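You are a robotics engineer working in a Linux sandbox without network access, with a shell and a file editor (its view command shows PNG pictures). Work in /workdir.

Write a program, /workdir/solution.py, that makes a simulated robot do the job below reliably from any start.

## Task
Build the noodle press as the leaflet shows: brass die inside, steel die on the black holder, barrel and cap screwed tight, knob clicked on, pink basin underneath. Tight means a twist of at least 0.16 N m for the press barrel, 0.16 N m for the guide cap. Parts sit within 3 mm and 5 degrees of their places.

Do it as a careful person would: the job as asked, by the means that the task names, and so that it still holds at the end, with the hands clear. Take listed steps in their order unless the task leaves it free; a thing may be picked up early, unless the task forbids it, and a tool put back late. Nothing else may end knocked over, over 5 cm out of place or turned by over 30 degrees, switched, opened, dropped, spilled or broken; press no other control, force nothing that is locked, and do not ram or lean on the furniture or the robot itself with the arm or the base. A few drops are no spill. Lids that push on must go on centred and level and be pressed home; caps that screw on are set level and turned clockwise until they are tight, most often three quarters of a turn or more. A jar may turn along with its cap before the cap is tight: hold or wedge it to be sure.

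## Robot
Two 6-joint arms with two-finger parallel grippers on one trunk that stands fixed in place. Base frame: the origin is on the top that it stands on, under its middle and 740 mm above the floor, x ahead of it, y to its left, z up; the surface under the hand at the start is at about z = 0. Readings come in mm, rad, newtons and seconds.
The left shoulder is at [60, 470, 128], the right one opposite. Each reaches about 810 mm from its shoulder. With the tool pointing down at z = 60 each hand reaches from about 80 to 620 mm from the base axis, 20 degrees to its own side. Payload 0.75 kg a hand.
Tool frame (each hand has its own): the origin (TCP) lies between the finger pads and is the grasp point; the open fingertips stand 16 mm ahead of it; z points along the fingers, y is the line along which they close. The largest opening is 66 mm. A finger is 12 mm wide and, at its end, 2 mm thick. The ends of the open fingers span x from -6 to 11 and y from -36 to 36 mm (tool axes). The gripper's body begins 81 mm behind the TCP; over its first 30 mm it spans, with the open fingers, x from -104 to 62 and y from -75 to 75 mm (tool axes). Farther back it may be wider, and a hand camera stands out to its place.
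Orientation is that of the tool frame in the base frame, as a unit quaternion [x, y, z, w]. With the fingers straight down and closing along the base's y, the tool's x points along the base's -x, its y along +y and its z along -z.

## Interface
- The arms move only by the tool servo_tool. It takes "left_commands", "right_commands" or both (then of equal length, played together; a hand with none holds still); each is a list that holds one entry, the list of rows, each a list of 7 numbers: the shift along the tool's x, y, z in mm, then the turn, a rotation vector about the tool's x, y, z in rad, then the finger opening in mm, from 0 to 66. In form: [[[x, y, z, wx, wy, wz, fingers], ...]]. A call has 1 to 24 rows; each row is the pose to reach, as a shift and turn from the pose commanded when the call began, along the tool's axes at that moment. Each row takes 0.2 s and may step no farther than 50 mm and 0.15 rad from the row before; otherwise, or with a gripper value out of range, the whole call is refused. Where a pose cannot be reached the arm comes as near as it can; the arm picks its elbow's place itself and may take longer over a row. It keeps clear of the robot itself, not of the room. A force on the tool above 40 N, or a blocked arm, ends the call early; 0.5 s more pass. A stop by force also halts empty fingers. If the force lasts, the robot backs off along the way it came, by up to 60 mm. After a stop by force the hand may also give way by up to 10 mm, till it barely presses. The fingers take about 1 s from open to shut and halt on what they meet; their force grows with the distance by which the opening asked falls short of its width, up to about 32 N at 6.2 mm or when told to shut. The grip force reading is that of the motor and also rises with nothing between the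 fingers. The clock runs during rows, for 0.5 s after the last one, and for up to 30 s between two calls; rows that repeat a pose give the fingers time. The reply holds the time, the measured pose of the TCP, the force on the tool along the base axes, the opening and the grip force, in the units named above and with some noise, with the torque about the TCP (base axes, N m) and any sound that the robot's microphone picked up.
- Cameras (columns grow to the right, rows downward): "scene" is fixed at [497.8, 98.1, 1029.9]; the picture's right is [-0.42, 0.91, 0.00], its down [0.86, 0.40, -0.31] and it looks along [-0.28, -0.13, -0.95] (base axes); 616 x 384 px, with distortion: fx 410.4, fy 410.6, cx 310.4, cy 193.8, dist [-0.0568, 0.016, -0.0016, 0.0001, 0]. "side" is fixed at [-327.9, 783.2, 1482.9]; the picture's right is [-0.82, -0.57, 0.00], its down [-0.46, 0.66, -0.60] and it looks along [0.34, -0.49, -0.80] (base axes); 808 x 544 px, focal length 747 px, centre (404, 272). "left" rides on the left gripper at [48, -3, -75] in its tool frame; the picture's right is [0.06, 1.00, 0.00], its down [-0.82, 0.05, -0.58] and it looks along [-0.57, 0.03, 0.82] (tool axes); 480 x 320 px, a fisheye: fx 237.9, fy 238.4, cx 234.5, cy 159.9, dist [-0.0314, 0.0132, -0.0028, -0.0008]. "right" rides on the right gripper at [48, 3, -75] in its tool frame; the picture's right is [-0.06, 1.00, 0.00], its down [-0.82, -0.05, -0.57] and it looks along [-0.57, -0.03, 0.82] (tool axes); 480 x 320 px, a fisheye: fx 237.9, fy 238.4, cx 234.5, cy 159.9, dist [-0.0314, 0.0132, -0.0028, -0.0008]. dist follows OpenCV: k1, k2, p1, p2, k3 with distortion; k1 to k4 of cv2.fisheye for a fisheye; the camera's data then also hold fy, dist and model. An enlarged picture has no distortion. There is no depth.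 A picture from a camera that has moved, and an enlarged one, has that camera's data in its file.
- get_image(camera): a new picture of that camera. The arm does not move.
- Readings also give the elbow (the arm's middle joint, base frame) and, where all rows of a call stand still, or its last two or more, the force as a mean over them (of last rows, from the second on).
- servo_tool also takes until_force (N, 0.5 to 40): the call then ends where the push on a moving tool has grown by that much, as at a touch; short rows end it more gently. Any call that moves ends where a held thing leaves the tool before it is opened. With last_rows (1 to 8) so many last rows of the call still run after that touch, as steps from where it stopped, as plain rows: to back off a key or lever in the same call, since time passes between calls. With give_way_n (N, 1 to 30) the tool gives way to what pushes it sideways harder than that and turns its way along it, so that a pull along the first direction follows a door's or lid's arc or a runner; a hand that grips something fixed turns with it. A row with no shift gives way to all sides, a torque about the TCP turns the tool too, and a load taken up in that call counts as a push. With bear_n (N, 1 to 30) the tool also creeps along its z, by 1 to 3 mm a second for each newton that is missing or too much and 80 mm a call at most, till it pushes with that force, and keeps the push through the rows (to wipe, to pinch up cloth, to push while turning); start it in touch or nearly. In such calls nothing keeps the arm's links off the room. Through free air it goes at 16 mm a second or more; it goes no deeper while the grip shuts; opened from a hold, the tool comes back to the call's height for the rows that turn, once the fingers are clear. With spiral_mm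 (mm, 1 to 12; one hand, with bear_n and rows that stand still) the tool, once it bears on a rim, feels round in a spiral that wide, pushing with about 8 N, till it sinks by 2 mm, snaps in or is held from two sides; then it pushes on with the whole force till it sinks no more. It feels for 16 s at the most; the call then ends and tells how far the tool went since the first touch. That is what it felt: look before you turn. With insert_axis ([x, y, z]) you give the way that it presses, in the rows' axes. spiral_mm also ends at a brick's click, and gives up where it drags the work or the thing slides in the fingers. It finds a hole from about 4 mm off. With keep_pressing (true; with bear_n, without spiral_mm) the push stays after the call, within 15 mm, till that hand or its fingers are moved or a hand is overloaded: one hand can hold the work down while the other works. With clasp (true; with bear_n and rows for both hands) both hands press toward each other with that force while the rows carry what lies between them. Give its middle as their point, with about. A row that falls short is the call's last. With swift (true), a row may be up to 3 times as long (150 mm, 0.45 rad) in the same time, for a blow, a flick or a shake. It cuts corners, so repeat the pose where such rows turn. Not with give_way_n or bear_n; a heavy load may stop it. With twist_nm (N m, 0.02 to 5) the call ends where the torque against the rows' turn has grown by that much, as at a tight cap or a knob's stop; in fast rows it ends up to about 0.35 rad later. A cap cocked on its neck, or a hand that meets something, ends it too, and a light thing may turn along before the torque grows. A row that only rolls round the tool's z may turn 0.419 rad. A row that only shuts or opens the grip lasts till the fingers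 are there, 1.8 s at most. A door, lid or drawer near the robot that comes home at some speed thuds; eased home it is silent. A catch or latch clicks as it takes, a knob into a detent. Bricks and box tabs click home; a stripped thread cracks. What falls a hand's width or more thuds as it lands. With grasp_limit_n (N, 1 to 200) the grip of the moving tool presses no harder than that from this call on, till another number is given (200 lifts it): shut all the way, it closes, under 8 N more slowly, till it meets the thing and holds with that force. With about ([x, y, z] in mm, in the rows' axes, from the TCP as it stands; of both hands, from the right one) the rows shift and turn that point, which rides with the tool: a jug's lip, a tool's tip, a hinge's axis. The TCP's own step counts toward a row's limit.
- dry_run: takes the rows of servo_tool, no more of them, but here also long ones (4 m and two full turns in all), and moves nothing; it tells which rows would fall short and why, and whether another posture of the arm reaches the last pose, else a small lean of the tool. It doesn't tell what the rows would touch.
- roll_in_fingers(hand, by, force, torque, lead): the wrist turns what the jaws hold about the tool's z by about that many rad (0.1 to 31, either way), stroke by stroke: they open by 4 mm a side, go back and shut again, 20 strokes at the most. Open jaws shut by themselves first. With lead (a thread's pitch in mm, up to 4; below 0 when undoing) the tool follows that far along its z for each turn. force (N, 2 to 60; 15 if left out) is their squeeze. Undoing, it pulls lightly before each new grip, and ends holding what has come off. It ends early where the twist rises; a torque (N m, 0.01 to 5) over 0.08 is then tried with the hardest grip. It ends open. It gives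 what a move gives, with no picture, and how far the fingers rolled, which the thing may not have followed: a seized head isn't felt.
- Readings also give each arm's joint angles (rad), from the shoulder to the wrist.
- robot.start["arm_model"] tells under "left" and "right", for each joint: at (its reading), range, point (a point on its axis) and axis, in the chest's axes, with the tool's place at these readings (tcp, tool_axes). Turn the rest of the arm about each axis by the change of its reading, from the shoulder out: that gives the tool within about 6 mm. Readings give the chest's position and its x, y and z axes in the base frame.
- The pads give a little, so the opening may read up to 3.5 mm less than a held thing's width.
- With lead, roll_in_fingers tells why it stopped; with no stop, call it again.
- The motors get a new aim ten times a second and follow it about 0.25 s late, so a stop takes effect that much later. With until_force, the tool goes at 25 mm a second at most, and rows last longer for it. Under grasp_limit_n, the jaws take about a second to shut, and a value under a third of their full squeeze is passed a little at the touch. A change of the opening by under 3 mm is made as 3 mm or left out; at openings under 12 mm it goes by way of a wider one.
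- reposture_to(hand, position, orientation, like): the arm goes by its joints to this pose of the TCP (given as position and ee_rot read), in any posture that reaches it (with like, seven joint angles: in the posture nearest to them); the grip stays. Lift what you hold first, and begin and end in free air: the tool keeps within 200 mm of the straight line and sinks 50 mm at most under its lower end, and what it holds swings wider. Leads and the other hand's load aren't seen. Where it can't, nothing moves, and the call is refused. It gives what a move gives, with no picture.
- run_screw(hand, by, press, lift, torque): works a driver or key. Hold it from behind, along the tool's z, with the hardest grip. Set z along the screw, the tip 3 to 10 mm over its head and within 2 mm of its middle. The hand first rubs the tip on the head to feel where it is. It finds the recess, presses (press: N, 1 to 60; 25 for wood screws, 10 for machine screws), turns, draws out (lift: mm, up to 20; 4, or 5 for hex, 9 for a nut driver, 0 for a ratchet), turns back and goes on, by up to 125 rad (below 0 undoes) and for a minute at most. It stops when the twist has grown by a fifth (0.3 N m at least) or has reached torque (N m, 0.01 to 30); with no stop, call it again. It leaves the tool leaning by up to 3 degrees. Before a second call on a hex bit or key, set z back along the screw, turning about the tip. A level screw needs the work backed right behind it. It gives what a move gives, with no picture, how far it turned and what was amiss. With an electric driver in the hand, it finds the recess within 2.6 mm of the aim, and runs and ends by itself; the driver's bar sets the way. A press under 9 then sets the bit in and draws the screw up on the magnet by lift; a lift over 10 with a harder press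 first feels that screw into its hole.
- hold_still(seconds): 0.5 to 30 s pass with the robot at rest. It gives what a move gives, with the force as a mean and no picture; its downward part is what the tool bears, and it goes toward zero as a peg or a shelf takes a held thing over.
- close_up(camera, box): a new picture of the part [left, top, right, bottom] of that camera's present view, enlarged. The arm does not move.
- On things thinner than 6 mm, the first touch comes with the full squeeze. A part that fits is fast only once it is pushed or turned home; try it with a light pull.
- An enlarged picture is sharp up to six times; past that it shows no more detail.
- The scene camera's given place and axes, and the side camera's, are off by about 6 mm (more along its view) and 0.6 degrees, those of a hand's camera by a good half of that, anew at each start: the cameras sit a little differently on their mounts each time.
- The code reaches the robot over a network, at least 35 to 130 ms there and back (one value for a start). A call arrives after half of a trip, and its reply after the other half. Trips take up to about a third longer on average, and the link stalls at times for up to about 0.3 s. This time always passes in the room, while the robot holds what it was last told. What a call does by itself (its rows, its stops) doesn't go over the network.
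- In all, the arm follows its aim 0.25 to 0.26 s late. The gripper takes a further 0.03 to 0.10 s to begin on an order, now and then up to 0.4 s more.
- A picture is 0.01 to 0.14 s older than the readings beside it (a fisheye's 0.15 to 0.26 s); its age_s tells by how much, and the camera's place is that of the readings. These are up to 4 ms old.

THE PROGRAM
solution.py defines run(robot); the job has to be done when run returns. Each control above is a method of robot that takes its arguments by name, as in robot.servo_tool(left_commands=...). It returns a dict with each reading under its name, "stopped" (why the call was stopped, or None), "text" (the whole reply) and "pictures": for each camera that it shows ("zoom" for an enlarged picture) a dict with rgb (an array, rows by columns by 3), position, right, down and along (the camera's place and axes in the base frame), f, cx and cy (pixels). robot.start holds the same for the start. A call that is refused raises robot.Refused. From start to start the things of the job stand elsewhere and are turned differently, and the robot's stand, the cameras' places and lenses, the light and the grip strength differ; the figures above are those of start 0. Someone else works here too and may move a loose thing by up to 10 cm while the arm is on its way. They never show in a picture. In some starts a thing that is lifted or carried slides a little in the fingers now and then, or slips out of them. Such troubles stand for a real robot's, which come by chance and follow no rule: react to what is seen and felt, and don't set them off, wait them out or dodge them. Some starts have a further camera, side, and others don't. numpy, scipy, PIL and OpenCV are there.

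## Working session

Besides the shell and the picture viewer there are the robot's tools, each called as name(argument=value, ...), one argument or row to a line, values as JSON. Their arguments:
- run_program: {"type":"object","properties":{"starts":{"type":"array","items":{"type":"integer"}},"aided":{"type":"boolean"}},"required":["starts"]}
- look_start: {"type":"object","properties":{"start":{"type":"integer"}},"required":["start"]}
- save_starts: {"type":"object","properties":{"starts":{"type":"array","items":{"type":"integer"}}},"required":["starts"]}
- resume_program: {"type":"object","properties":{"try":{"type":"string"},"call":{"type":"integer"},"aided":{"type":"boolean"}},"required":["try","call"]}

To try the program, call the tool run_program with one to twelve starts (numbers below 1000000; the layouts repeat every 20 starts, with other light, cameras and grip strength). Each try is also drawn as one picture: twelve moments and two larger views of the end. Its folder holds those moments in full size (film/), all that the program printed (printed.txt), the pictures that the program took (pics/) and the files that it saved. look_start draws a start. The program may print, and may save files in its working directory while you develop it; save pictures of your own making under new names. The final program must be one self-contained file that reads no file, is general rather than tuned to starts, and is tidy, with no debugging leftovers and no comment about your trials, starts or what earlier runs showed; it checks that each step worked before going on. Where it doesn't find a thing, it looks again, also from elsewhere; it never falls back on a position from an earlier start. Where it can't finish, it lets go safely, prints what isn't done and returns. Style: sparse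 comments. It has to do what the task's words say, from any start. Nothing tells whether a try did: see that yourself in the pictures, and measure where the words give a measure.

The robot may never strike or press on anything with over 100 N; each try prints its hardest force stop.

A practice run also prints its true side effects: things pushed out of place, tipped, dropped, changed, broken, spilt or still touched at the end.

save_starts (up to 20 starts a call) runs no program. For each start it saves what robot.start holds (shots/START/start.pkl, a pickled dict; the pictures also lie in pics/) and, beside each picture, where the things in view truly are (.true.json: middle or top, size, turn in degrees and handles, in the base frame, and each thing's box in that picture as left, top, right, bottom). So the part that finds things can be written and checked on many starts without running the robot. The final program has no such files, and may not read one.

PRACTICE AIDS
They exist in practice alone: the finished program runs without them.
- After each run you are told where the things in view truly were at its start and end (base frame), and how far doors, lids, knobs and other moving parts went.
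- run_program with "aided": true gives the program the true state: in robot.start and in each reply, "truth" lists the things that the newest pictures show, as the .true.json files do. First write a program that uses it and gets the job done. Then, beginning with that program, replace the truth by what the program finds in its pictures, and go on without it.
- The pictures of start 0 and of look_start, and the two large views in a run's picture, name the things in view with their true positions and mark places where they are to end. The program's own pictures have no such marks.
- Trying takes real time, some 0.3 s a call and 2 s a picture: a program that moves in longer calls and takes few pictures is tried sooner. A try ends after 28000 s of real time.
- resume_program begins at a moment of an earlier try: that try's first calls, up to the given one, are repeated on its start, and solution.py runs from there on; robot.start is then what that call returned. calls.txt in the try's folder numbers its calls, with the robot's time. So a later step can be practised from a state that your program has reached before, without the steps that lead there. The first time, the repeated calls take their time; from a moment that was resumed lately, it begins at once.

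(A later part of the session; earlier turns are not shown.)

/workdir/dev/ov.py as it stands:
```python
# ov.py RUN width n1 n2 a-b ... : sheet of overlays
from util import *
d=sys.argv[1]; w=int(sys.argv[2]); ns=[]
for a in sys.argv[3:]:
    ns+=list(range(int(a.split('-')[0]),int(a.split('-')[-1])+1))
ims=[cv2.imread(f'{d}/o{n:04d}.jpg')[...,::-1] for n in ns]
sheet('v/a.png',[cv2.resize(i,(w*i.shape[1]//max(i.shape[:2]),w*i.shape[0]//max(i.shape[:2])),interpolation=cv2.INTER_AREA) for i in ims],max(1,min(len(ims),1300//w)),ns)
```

run_program(
  starts=[217,225,227,300,301,302],
  aided=true,
)

```text
start 217: the program ran to its end; ended at 662 s after 505 calls; force stops 0; side effects: none; picture: runs/045_start217/film.png
truly, at the start (base frame, mm): noodle basin middle [113.0, 184.0, 24.0], turned -47.0 degrees; fine die middle [424.0, -176.0, 8.0], turned 42.0 degrees; coarse die middle [304.0, -361.0, 8.0], turned 133.0 degrees; press plunger middle [488.0, -277.0, 63.0], turned 30.0 degrees; press barrel middle [346.0, 255.0, 27.0], turned -91.0 degrees; guide cap middle [299.0, -177.0, 11.0], turned 2.0 degrees; wooden knob middle [146.0, -130.0, 18.0], turned 122.0 degrees; leaflet middle [581.0, 42.0, 133.0], turned -91.0 degrees
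truly, at the end (base frame, mm): noodle basin middle [318.0, 62.0, 28.0], turned -21.0 degrees; fine die middle [317.0, 61.0, 96.0], turned 90.0 degrees; coarse die middle [352.0, -47.0, 21.0], turned -160.0 degrees; press plunger middle [317.0, 60.0, 166.0], turned 114.0 degrees; press barrel middle [317.0, 60.0, 128.0], turned 53.0 degrees; guide cap middle [317.0, 60.0, 168.0], turned -9.0 degrees; wooden knob middle [317.0, 60.0, 230.0], turned 31.0 degrees
The press is built.

start 225: the program ran to its end; ended at 1964 s after 1283 calls; force stops 0; side effects: none; picture: runs/045_start225/film.png
truly, at the start (base frame, mm): noodle basin middle [1.0, 266.0, 24.0], turned -147.0 degrees; fine die middle [173.0, -392.0, 8.0], turned -178.0 degrees; coarse die middle [107.0, -188.0, 8.0], turned 178.0 degrees; press plunger middle [350.0, -274.0, 63.0], turned -6.0 degrees; press barrel middle [300.0, 342.0, 27.0], turned 145.0 degrees; guide cap middle [217.0, -282.0, 11.0], turned 105.0 degrees; wooden knob middle [126.0, -314.0, 18.0], turned -72.0 degrees; leaflet middle [479.0, 91.0, 133.0], turned -90.0 degrees
truly, at the end (base frame, mm): noodle basin middle [217.0, 10.0, 28.0], turned -167.0 degrees; coarse die middle [252.0, -99.0, 21.0], turned 120.0 degrees; press plunger middle [221.0, 0.0, 168.0], turned 90.0 degrees; press barrel middle [217.0, 10.0, 128.0], turned 50.0 degrees; guide cap middle [220.0, 0.0, 174.0], turned 20.0 degrees; wooden knob middle [126.0, -314.0, 18.0], turned -72.0 degrees
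79 the basin is not where it should be
486 the cap doesn't sit right
598 not found: cap
705 not found: cap
824 not found: cap
934 not found: cap
1053 not found: cap
1173 not found: cap
1283 not found: cap
Stopped: not found: cap
Not done: cap, knob

start 227: the program ran to its end; ended at 677 s after 497 calls; force stops 0; side effects: none; picture: runs/045_start227/film.png
truly, at the start (base frame, mm): noodle basin middle [124.0, 254.0, 24.0], turned -155.0 degrees; fine die middle [266.0, -282.0, 8.0], turned -153.0 degrees; coarse die middle [281.0, -207.0, 8.0], turned -124.0 degrees; press plunger middle [244.0, -424.0, 63.0], turned 75.0 degrees; press barrel middle [297.0, 237.0, 27.0], turned 83.0 degrees; guide cap middle [-27.0, -192.0, 11.0], turned -117.0 degrees; wooden knob middle [458.0, -292.0, 18.0], turned 67.0 degrees; leaflet middle [483.0, 33.0, 133.0], turned -91.0 degrees
truly, at the end (base frame, mm): noodle basin middle [216.0, 10.0, 28.0], turned -139.0 degrees; fine die middle [217.0, 11.0, 96.0], turned -60.0 degrees; coarse die middle [252.0, -97.0, 21.0], turned -60.0 degrees; press plunger middle [218.0, 11.0, 166.0], turned -155.0 degrees; press barrel middle [217.0, 10.0, 128.0], turned 9.0 degrees; guide cap middle [217.0, 10.0, 168.0], turned -126.0 degrees; wooden knob middle [218.0, 11.0, 230.0], turned -178.0 degrees
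The press is built.

start 300: the program ran to its end; ended at 680 s after 520 calls; force stops 0; side effects: none; picture: runs/045_start300/film.png
truly, at the start (base frame, mm): noodle basin middle [194.0, 246.0, 24.0], turned -32.0 degrees; fine die middle [108.0, -89.0, 8.0], turned -36.0 degrees; coarse die middle [309.0, -384.0, 8.0], turned 93.0 degrees; press plunger middle [37.0, -164.0, 63.0], turned 88.0 degrees; press barrel middle [363.0, 224.0, 27.0], turned 172.0 degrees; guide cap middle [256.0, -160.0, 11.0], turned 75.0 degrees; wooden knob middle [528.0, -245.0, 18.0], turned 95.0 degrees; leaflet middle [561.0, 34.0, 133.0], turned -95.0 degrees
truly, at the end (base frame, mm): noodle basin middle [317.0, 59.0, 28.0], turned -47.0 degrees; fine die middle [317.0, 60.0, 96.0], turned -100.0 degrees; coarse die middle [353.0, -48.0, 21.0], turned 160.0 degrees; press plunger middle [318.0, 60.0, 166.0], turned 7.0 degrees; press barrel middle [317.0, 60.0, 128.0], turned 40.0 degrees; guide cap middle [317.0, 60.0, 168.0], turned -24.0 degrees; wooden knob middle [318.0, 60.0, 230.0], turned 94.0 degrees
80 the basin is not where it should be
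The press is built.

start 301: the program ran to its end; ended at 750 s after 632 calls; force stops 0; side effects: none; picture: runs/045_start301/film.png
truly, at the start (base frame, mm): noodle basin middle [68.0, 272.0, 24.0], turned -120.0 degrees; fine die middle [98.0, -94.0, 8.0], turned 2.0 degrees; coarse die middle [17.0, -91.0, 8.0], turned 76.0 degrees; press plunger middle [0.0, -189.0, 63.0], turned -154.0 degrees; press barrel middle [255.0, 270.0, 27.0], turned -169.0 degrees; guide cap middle [349.0, -258.0, 11.0], turned -105.0 degrees; wooden knob middle [227.0, -138.0, 18.0], turned 18.0 degrees; leaflet middle [431.0, 60.0, 133.0], turned -90.0 degrees
truly, at the end (base frame, mm): noodle basin middle [168.0, 59.0, 28.0], turned -68.0 degrees; fine die middle [167.0, 60.0, 96.0], turned 50.0 degrees; coarse die middle [203.0, -48.0, 21.0], turned 60.0 degrees; press plunger middle [168.0, 60.0, 166.0], turned -164.0 degrees; press barrel middle [167.0, 60.0, 128.0], turned 26.0 degrees; guide cap middle [167.0, 60.0, 168.0], turned -75.0 degrees; wooden knob middle [168.0, 60.0, 230.0], turned 31.0 degrees
69 the basin is not where it should be
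The press is built.

start 302: the program ran to its end; ended at 673 s after 518 calls; force stops 0; side effects: none; picture: runs/045_start302/film.png
truly, at the start (base frame, mm): noodle basin middle [166.0, 277.0, 24.0], turned 54.0 degrees; fine die middle [237.0, -256.0, 8.0], turned -46.0 degrees; coarse die middle [195.0, -329.0, 8.0], turned 96.0 degrees; press plunger middle [395.0, -408.0, 63.0], turned -138.0 degrees; press barrel middle [355.0, 160.0, 27.0], turned -172.0 degrees; guide cap middle [361.0, -208.0, 11.0], turned -104.0 degrees; wooden knob middle [186.0, -160.0, 18.0], turned 131.0 degrees; leaflet middle [531.0, 10.0, 133.0], turned -90.0 degrees
truly, at the end (base frame, mm): noodle basin middle [268.0, 10.0, 28.0], turned 51.0 degrees; fine die middle [266.0, 10.0, 96.0], turned 30.0 degrees; coarse die middle [303.0, -97.0, 21.0], turned 140.0 degrees; press plunger middle [266.0, 11.0, 166.0], turned -37.0 degrees; press barrel middle [267.0, 10.0, 128.0], turned 42.0 degrees; guide cap middle [267.0, 10.0, 168.0], turned -114.0 degrees; wooden knob middle [266.0, 11.0, 230.0], turned 120.0 degrees
79 the basin is not where it should be
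The press is built.
```

```bash
cd /workdir && cat dev/lg.sh; W=170 sh dev/lg.sh 045_start225 385 520 | head -120
```

```text
#!/bin/sh
# lg.sh RUN from to : filtered log between call numbers
grep -v -E "recognise|see stand|fingers (left|right)|errors|None stops so far${4:+|$4}" /workdir/runs/$1/log.txt | awk -v a=${2:-0} -v b=${3:-99999} '$1>=a && $1<=b' | sed -e 's/the commanded pose is now the measured one//g; s/(the readings are from after the stop)//' | cut -c1-${W:-170}
385 measure cap 0.85 [-0.31  0.57  1.91] [-0.29  0.72 -0.  ] #182
388 measure cap 0.87 [-0.02 -0.1  -0.34] [-0.39  0.49 -0.  ] #183
391 measure cap 0.85 [-0.2  -0.06  0.19] [-0.07  0.4  -0.  ] #184
393 gripped 57.80 29.40 [-1.11  0.89  0.21]
396 measure cap 0.75 [ 0.55  0.07 -0.58] [-1.26  1.5   0.  ] #185
403 PLAN cap right 45.00 49
407 measure cap 0.73 [-2.16 -0.78  2.33] [ 0.   -0.42  0.78] #186
410 measure cap 0.84 [ 0.37 -0.46  0.23] [ 0.   -0.18  0.13] #187
413 measure cap 0.90 [ 0.19 -0.28  0.51] [-0.01  0.41  0.1 ] #188
414 gripped 57.10 29.10 [0.09 0.52 0.95]
417 measure cap 0.90 [ 0.01  0.16 -1.08] [-0.01  0.36 -0.04] #189
421 sight 0.56 [-0.72 -0.6  -0.55] [ 0.03 -0.03 -0.  ] 2 #190
422 measure cap 0.59 [-0.02  0.53 -1.39] [-2.9  -1.1   0.01] #191
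423 measure cap 0.57 [-2.11  6.45 -5.58] [-3.94 -1.31  0.01] #192
427 sight 0.59 [ 0.21 -0.15  0.1 ] [-0.02  0.03 -0.  ] 2 #193
428 measure cap 0.60 [-0.09  0.13  0.16] [ 0.7  0.2 -0. ] #194
429 measure cap 0.59 [-1.74  2.7  -2.59] [-2.87  0.16  0.01] #195
429 off [-0.46  0.31  0.6 ] 0.88
432 sight 0.67 [1.28 0.3  0.88] [ 0.15 -0.2  -0.18] 2 #196
433 measure cap 0.53 [0.59 0.07 0.15] [-0.34 -0.19  0.  ] #197
434 measure cap 0.58 [-1.14  3.27 -2.83] [-3.38 -0.19  0.02] #198
434 GATE 65 False [-2.53  1.15 49.5 ] 3.49 [-0.9, -2.1, -4.5]
440 sight 0.80 [ 0.52 -0.49 -0.07] [ 0.1  -0.15 -0.11] 2 #199
441 measure cap 0.46 [-0.68  2.2  -0.94] [1.26 0.12 0.  ] #200
442 measure cap 0.65 [-0.85  3.72 -5.36] [-7.16 -3.45 -0.01] #201
442 off [ 0.21  3.54 -4.48] 7.84
446 sight 0.73 [-0.5  -0.61  0.14] [0.04 0.07 0.01] 2 #202
447 measure cap 0.64 [ 0.28 -1.    0.2 ] [-0.32  0.15  0.01] #203
448 measure cap 0.58 [ 0.1 -1.   0.2] [-0.31  0.01  0.  ] #204
448 off [ 0.6  -0.96  0.91] 1.03
454 sight 0.62 [-1.92 -0.88  0.24] [-0.06  0.22  0.03] 2 #205
455 measure cap 0.64 [-0.85  1.77 -0.58] [ 0.75 -0.02  0.  ] #206
456 measure cap 0.41 [-1.14  0.87  0.56] [-7.63 -1.78 -0.01] #207
456 off [-1.22  2.07 -0.93] 0.67
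461 sight 0.72 [ 1.62  0.65 -0.13] [-0.04 -0.06 -0.02] 2 #208
462 measure cap 0.56 [ 0.4  -1.58  0.57] [-0.45 -0.1   0.  ] #209
463 measure cap 0.58 [0.46 0.59 0.13] [ 0.01 -0.03 -0.  ] #210
463 off [-1.01 -0.62  1.26] 0.20
467 sight 0.92 [-0.06  0.11  0.17] [-0.27  0.09 -0.25] 2 #211
468 measure cap 0.64 [-0.54  1.07 -0.1 ] [0.58 0.06 0.  ] #212
469 measure cap 0.57 [ 0.12 -1.6   0.25] [-1.11  1.65  0.  ] #213
469 GATE 8 False [ 0.39  0.96 -2.11] 0.93 [2.4, 1.6, -1.2]
474 sight 0.84 [0.02 0.46 0.32] [-0.03 -0.03 -0.17] 2 #214
475 measure cap 0.45 [-3.34 -1.56 -0.65] [0.96 0.57 0.01] #215
475 inspect cap [-3.05 -0.54 -2.75] 1.86
479 sight 0.89 [0.18 0.73 1.22] [0.09 0.05 0.16] 1 #216
480 measure cap 0.16 [-1.64 -2.89  0.32] [0.   0.44 0.01] #217
480 inspect cap [-1.35 -1.87 -1.78] 0.92
483 sight 0.67 [-0.42 -0.94  0.8 ] [-0.19  0.27 -0.17] 1 #218
484 measure cap 0.48 [ 3.52 -5.36 -1.53] [ 0.15 -0.81 -0.01] #219
484 inspect cap [ 3.82 -4.34 -3.63] 1.30
484 TROUBLE the cap doesn't sit right
485 TRUTH {'name': 'guide cap', 'centre': [220.0, 0.0, 174.0], 'yaw': 20.0, 'tilt': 28, 'foot_top_z': [151.0, 197.0]}
489 sight 0.84 [0.05 1.12 0.28] [ 0.07 -0.01  0.08] 1 #220
490 measure cap 0.19 [0.98 0.36 0.13] [-0.11  0.03  0.  ] #221
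490 inspect cap [0.98 0.36 0.13] 0.11
493 sight 0.60 [-0.68 -1.53  0.54] [-0.25  0.12 -0.13] 1 #222
494 measure cap 0.51 [ 4.08 -4.28 -3.45] [ 0.75  0.89 -0.  ] #223
494 inspect cap [ 4.07 -4.28 -3.45] 1.17
```

View /workdir/runs/045_start225/film.png

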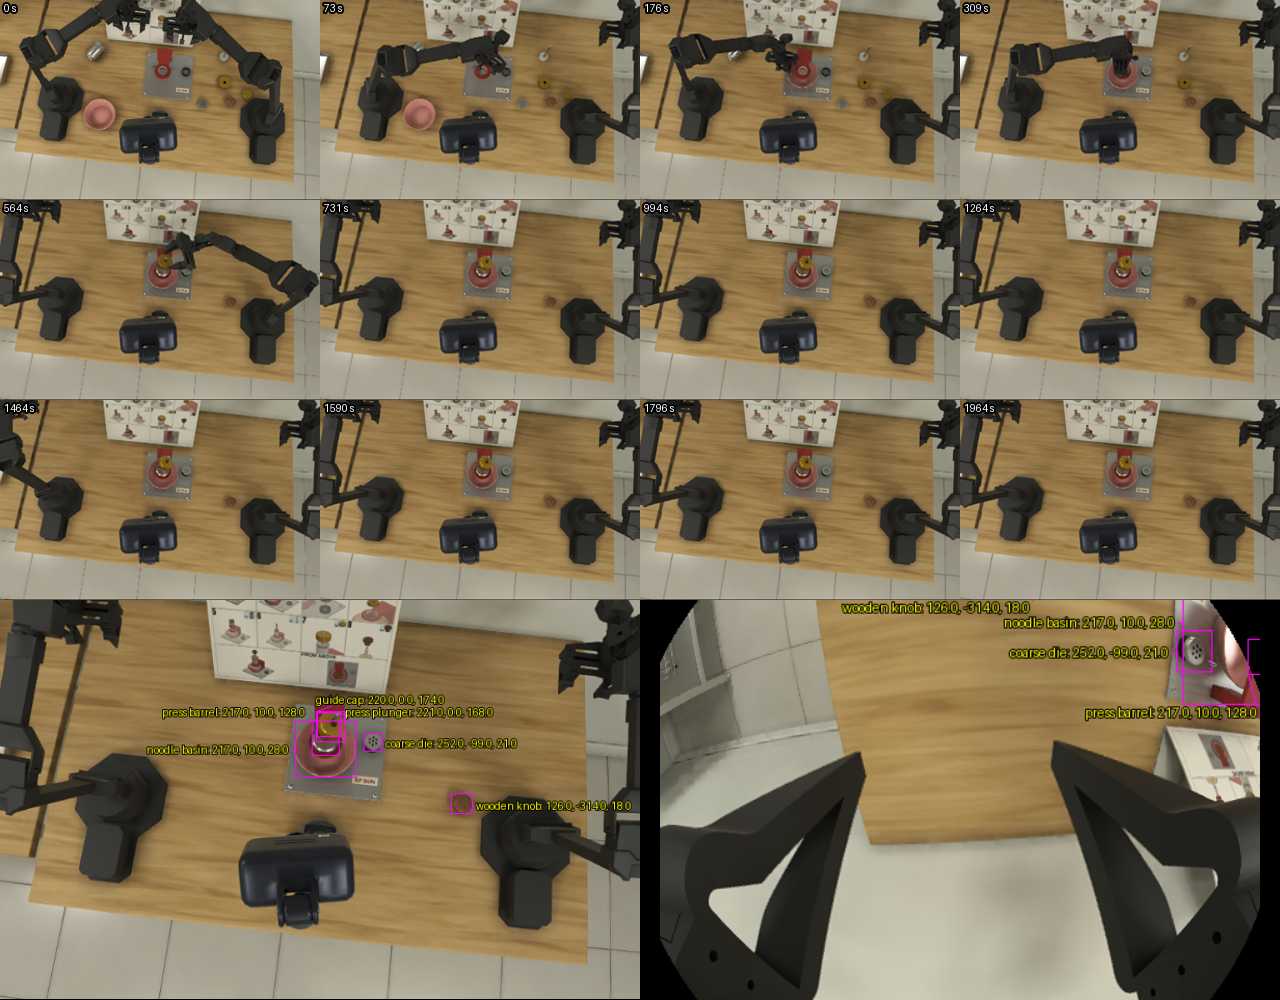

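```bash
cd /workdir && W=170 sh dev/lg.sh 045_start225 345 392; python dev/ov.py runs/045_start225 320 189 191 192 194 195 197 198 200 201 203 206 209 212 214 215 219
```

```text
345 gripped 10.70 28.60 [ 0.93 -1.11  1.1 ]
348 measure plunger 0.81 [1.1  0.87 1.01] [0.13 0.15 0.  ] #171
352 sight 0.73 [-1.05  2.09  2.69] [ 0.44 -0.31  0.02] 2 #172
353 measure plunger 0.83 [0.32 0.16 1.1 ] [-0.5  -0.49  0.  ] #173
357 sight 0.71 [-0.5  -1.66  0.09] [-0.09 -0.02 -0.13] 2 #174
358 measure plunger 0.80 [-0.05 -0.61 -0.14] [0.11 0.38 0.  ] #175
358 off [2.12 1.48 0.28] 0.35
365 sight 0.71 [0.32 0.48 0.23] [ 0.11 -0.14 -0.13] 2 #176
366 measure plunger 0.83 [-0.26  0.43  0.41] [-0.48 -0.51 -0.  ] #177
366 off [ 0.07 -0.77  2.98] 0.58
369 sight 0.75 [ 0.29 -1.24  0.99] [ 0.01 -0.06 -0.28] 2 #178
370 measure plunger 0.81 [ 0.02 -0.16 -2.13] [ 0.97  0.89 -0.  ] #179
370 GATE 68 False [-1.13  0.73 54.94] 1.29 [-3.4, -7.7, -5.5]
379 sight 0.65 [-0.28  0.66 -0.98] [ 0.2  -0.06 -0.14] 1 #180
380 measure plunger 0.84 [-0.68  0.88  0.36] [-0.51 -0.43  0.  ] #181
380 inspect plunger [-1.2   0.59 -0.08] 0.65
380 DONE plunger
381 TRUTH {'name': 'press plunger', 'centre': [216.0, 9.0, 166.0], 'yaw': 91.0, 'tilt': 0, 'foot_top_z': [103.0, 228.0]}
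381 SHIFT cap right [ 229.5 -240.    29. ] 90.00
385 measure cap 0.85 [-0.31  0.57  1.91] [-0.29  0.72 -0.  ] #182
388 measure cap 0.87 [-0.02 -0.1  -0.34] [-0.39  0.49 -0.  ] #183
391 measure cap 0.85 [-0.2  -0.06  0.19] [-0.07  0.4  -0.  ] #184
```

View /workdir/v/a.png

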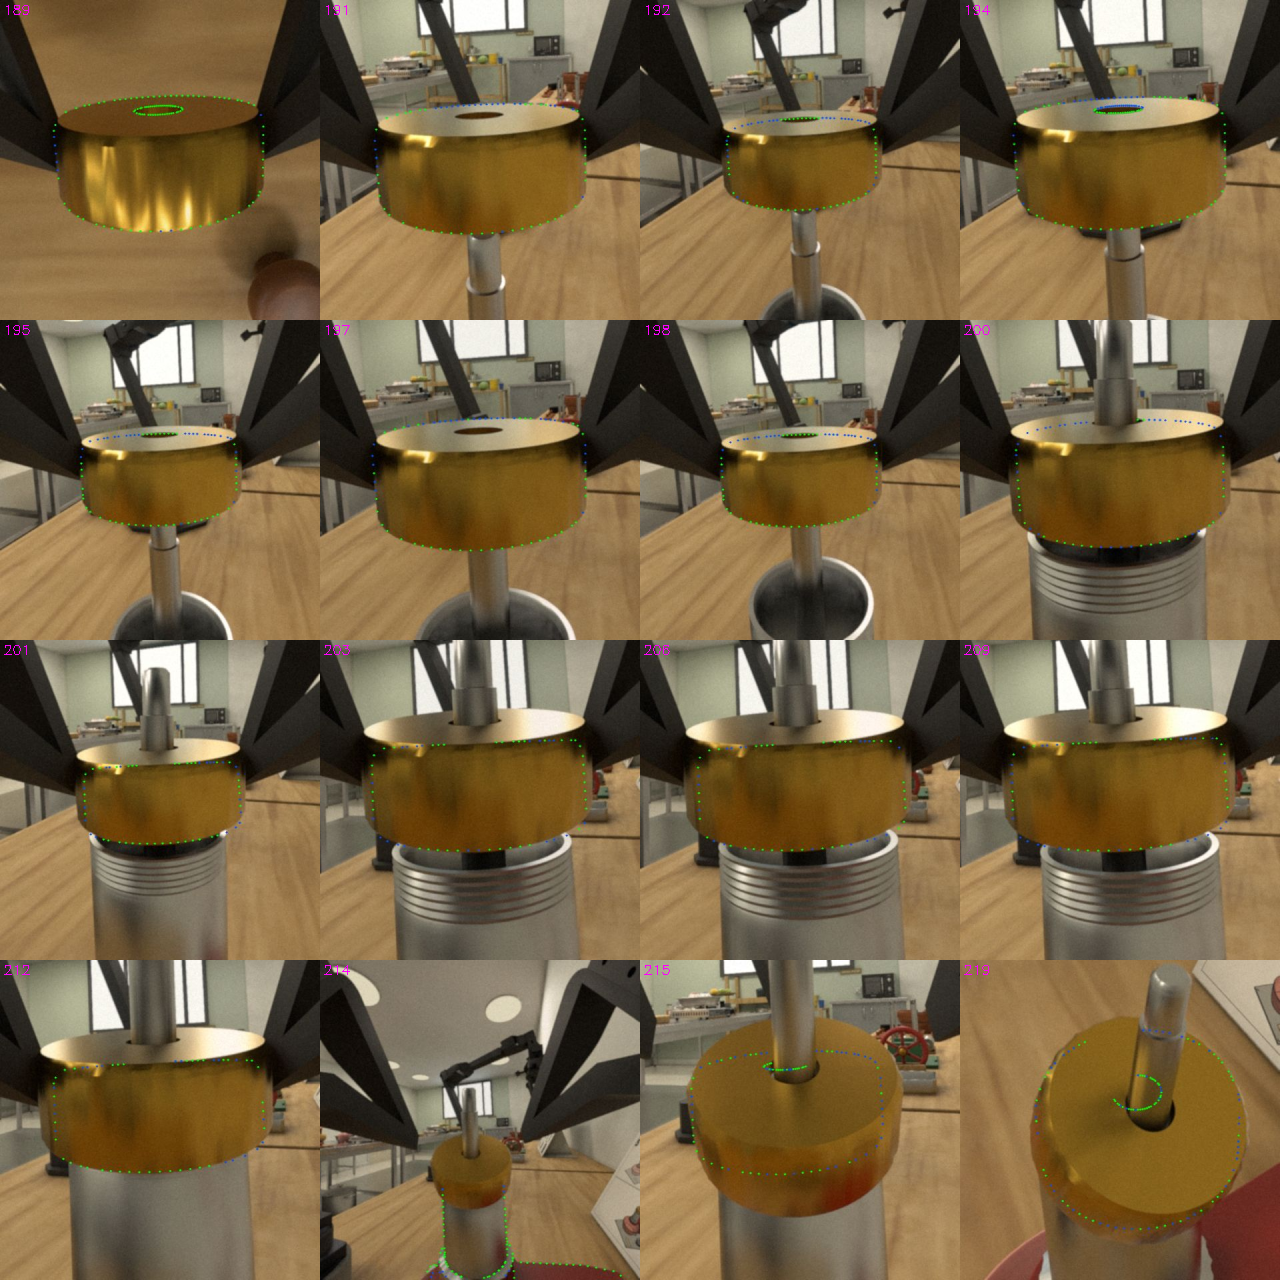

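```bash
cd /workdir && grep -n -E "cap" runs/045_start225/log.txt | awk '{print}' | head -30 | cut -c1-170; python dev/ov.py runs/045_start225 320 182 183 184 185 186 187 188 189
```

```text
36:55 recognise cap 0 0.71 [ 223.59 -282.34   10.88] #30
37:55 recognise cap 180 0.46 [ 223.49 -282.13   10.39] #31
38:55 recognise cap 90 0.34 [ 206.83 -274.83   28.85] #32
39:55 recognise cap 90 0.26 [ 220.33 -280.31   28.87] #33
250:381 SHIFT cap right [ 229.5 -240.    29. ] 90.00
251:385 measure cap 0.85 [-0.31  0.57  1.91] [-0.29  0.72 -0.  ] #182
252:388 measure cap 0.87 [-0.02 -0.1  -0.34] [-0.39  0.49 -0.  ] #183
253:391 measure cap 0.85 [-0.2  -0.06  0.19] [-0.07  0.4  -0.  ] #184
255:396 measure cap 0.75 [ 0.55  0.07 -0.58] [-1.26  1.5   0.  ] #185
256:403 PLAN cap right 45.00 49
257:407 measure cap 0.73 [-2.16 -0.78  2.33] [ 0.   -0.42  0.78] #186
258:410 measure cap 0.84 [ 0.37 -0.46  0.23] [ 0.   -0.18  0.13] #187
259:413 measure cap 0.90 [ 0.19 -0.28  0.51] [-0.01  0.41  0.1 ] #188
261:417 measure cap 0.90 [ 0.01  0.16 -1.08] [-0.01  0.36 -0.04] #189
263:422 measure cap 0.59 [-0.02  0.53 -1.39] [-2.9  -1.1   0.01] #191
264:423 measure cap 0.57 [-2.11  6.45 -5.58] [-3.94 -1.31  0.01] #192
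266:428 measure cap 0.60 [-0.09  0.13  0.16] [ 0.7  0.2 -0. ] #194
267:429 measure cap 0.59 [-1.74  2.7  -2.59] [-2.87  0.16  0.01] #195
270:433 measure cap 0.53 [0.59 0.07 0.15] [-0.34 -0.19  0.  ] #197
271:434 measure cap 0.58 [-1.14  3.27 -2.83] [-3.38 -0.19  0.02] #198
274:441 measure cap 0.46 [-0.68  2.2  -0.94] [1.26 0.12 0.  ] #200
275:442 measure cap 0.65 [-0.85  3.72 -5.36] [-7.16 -3.45 -0.01] #201
278:447 measure cap 0.64 [ 0.28 -1.    0.2 ] [-0.32  0.15  0.01] #203
279:448 measure cap 0.58 [ 0.1 -1.   0.2] [-0.31  0.01  0.  ] #204
282:455 measure cap 0.64 [-0.85  1.77 -0.58] [ 0.75 -0.02  0.  ] #206
283:456 measure cap 0.41 [-1.14  0.87  0.56] [-7.63 -1.78 -0.01] #207
286:462 measure cap 0.56 [ 0.4  -1.58  0.57] [-0.45 -0.1   0.  ] #209
287:463 measure cap 0.58 [0.46 0.59 0.13] [ 0.01 -0.03 -0.  ] #210
290:468 measure cap 0.64 [-0.54  1.07 -0.1 ] [0.58 0.06 0.  ] #212
291:469 measure cap 0.57 [ 0.12 -1.6   0.25] [-1.11  1.65  0.  ] #213
```

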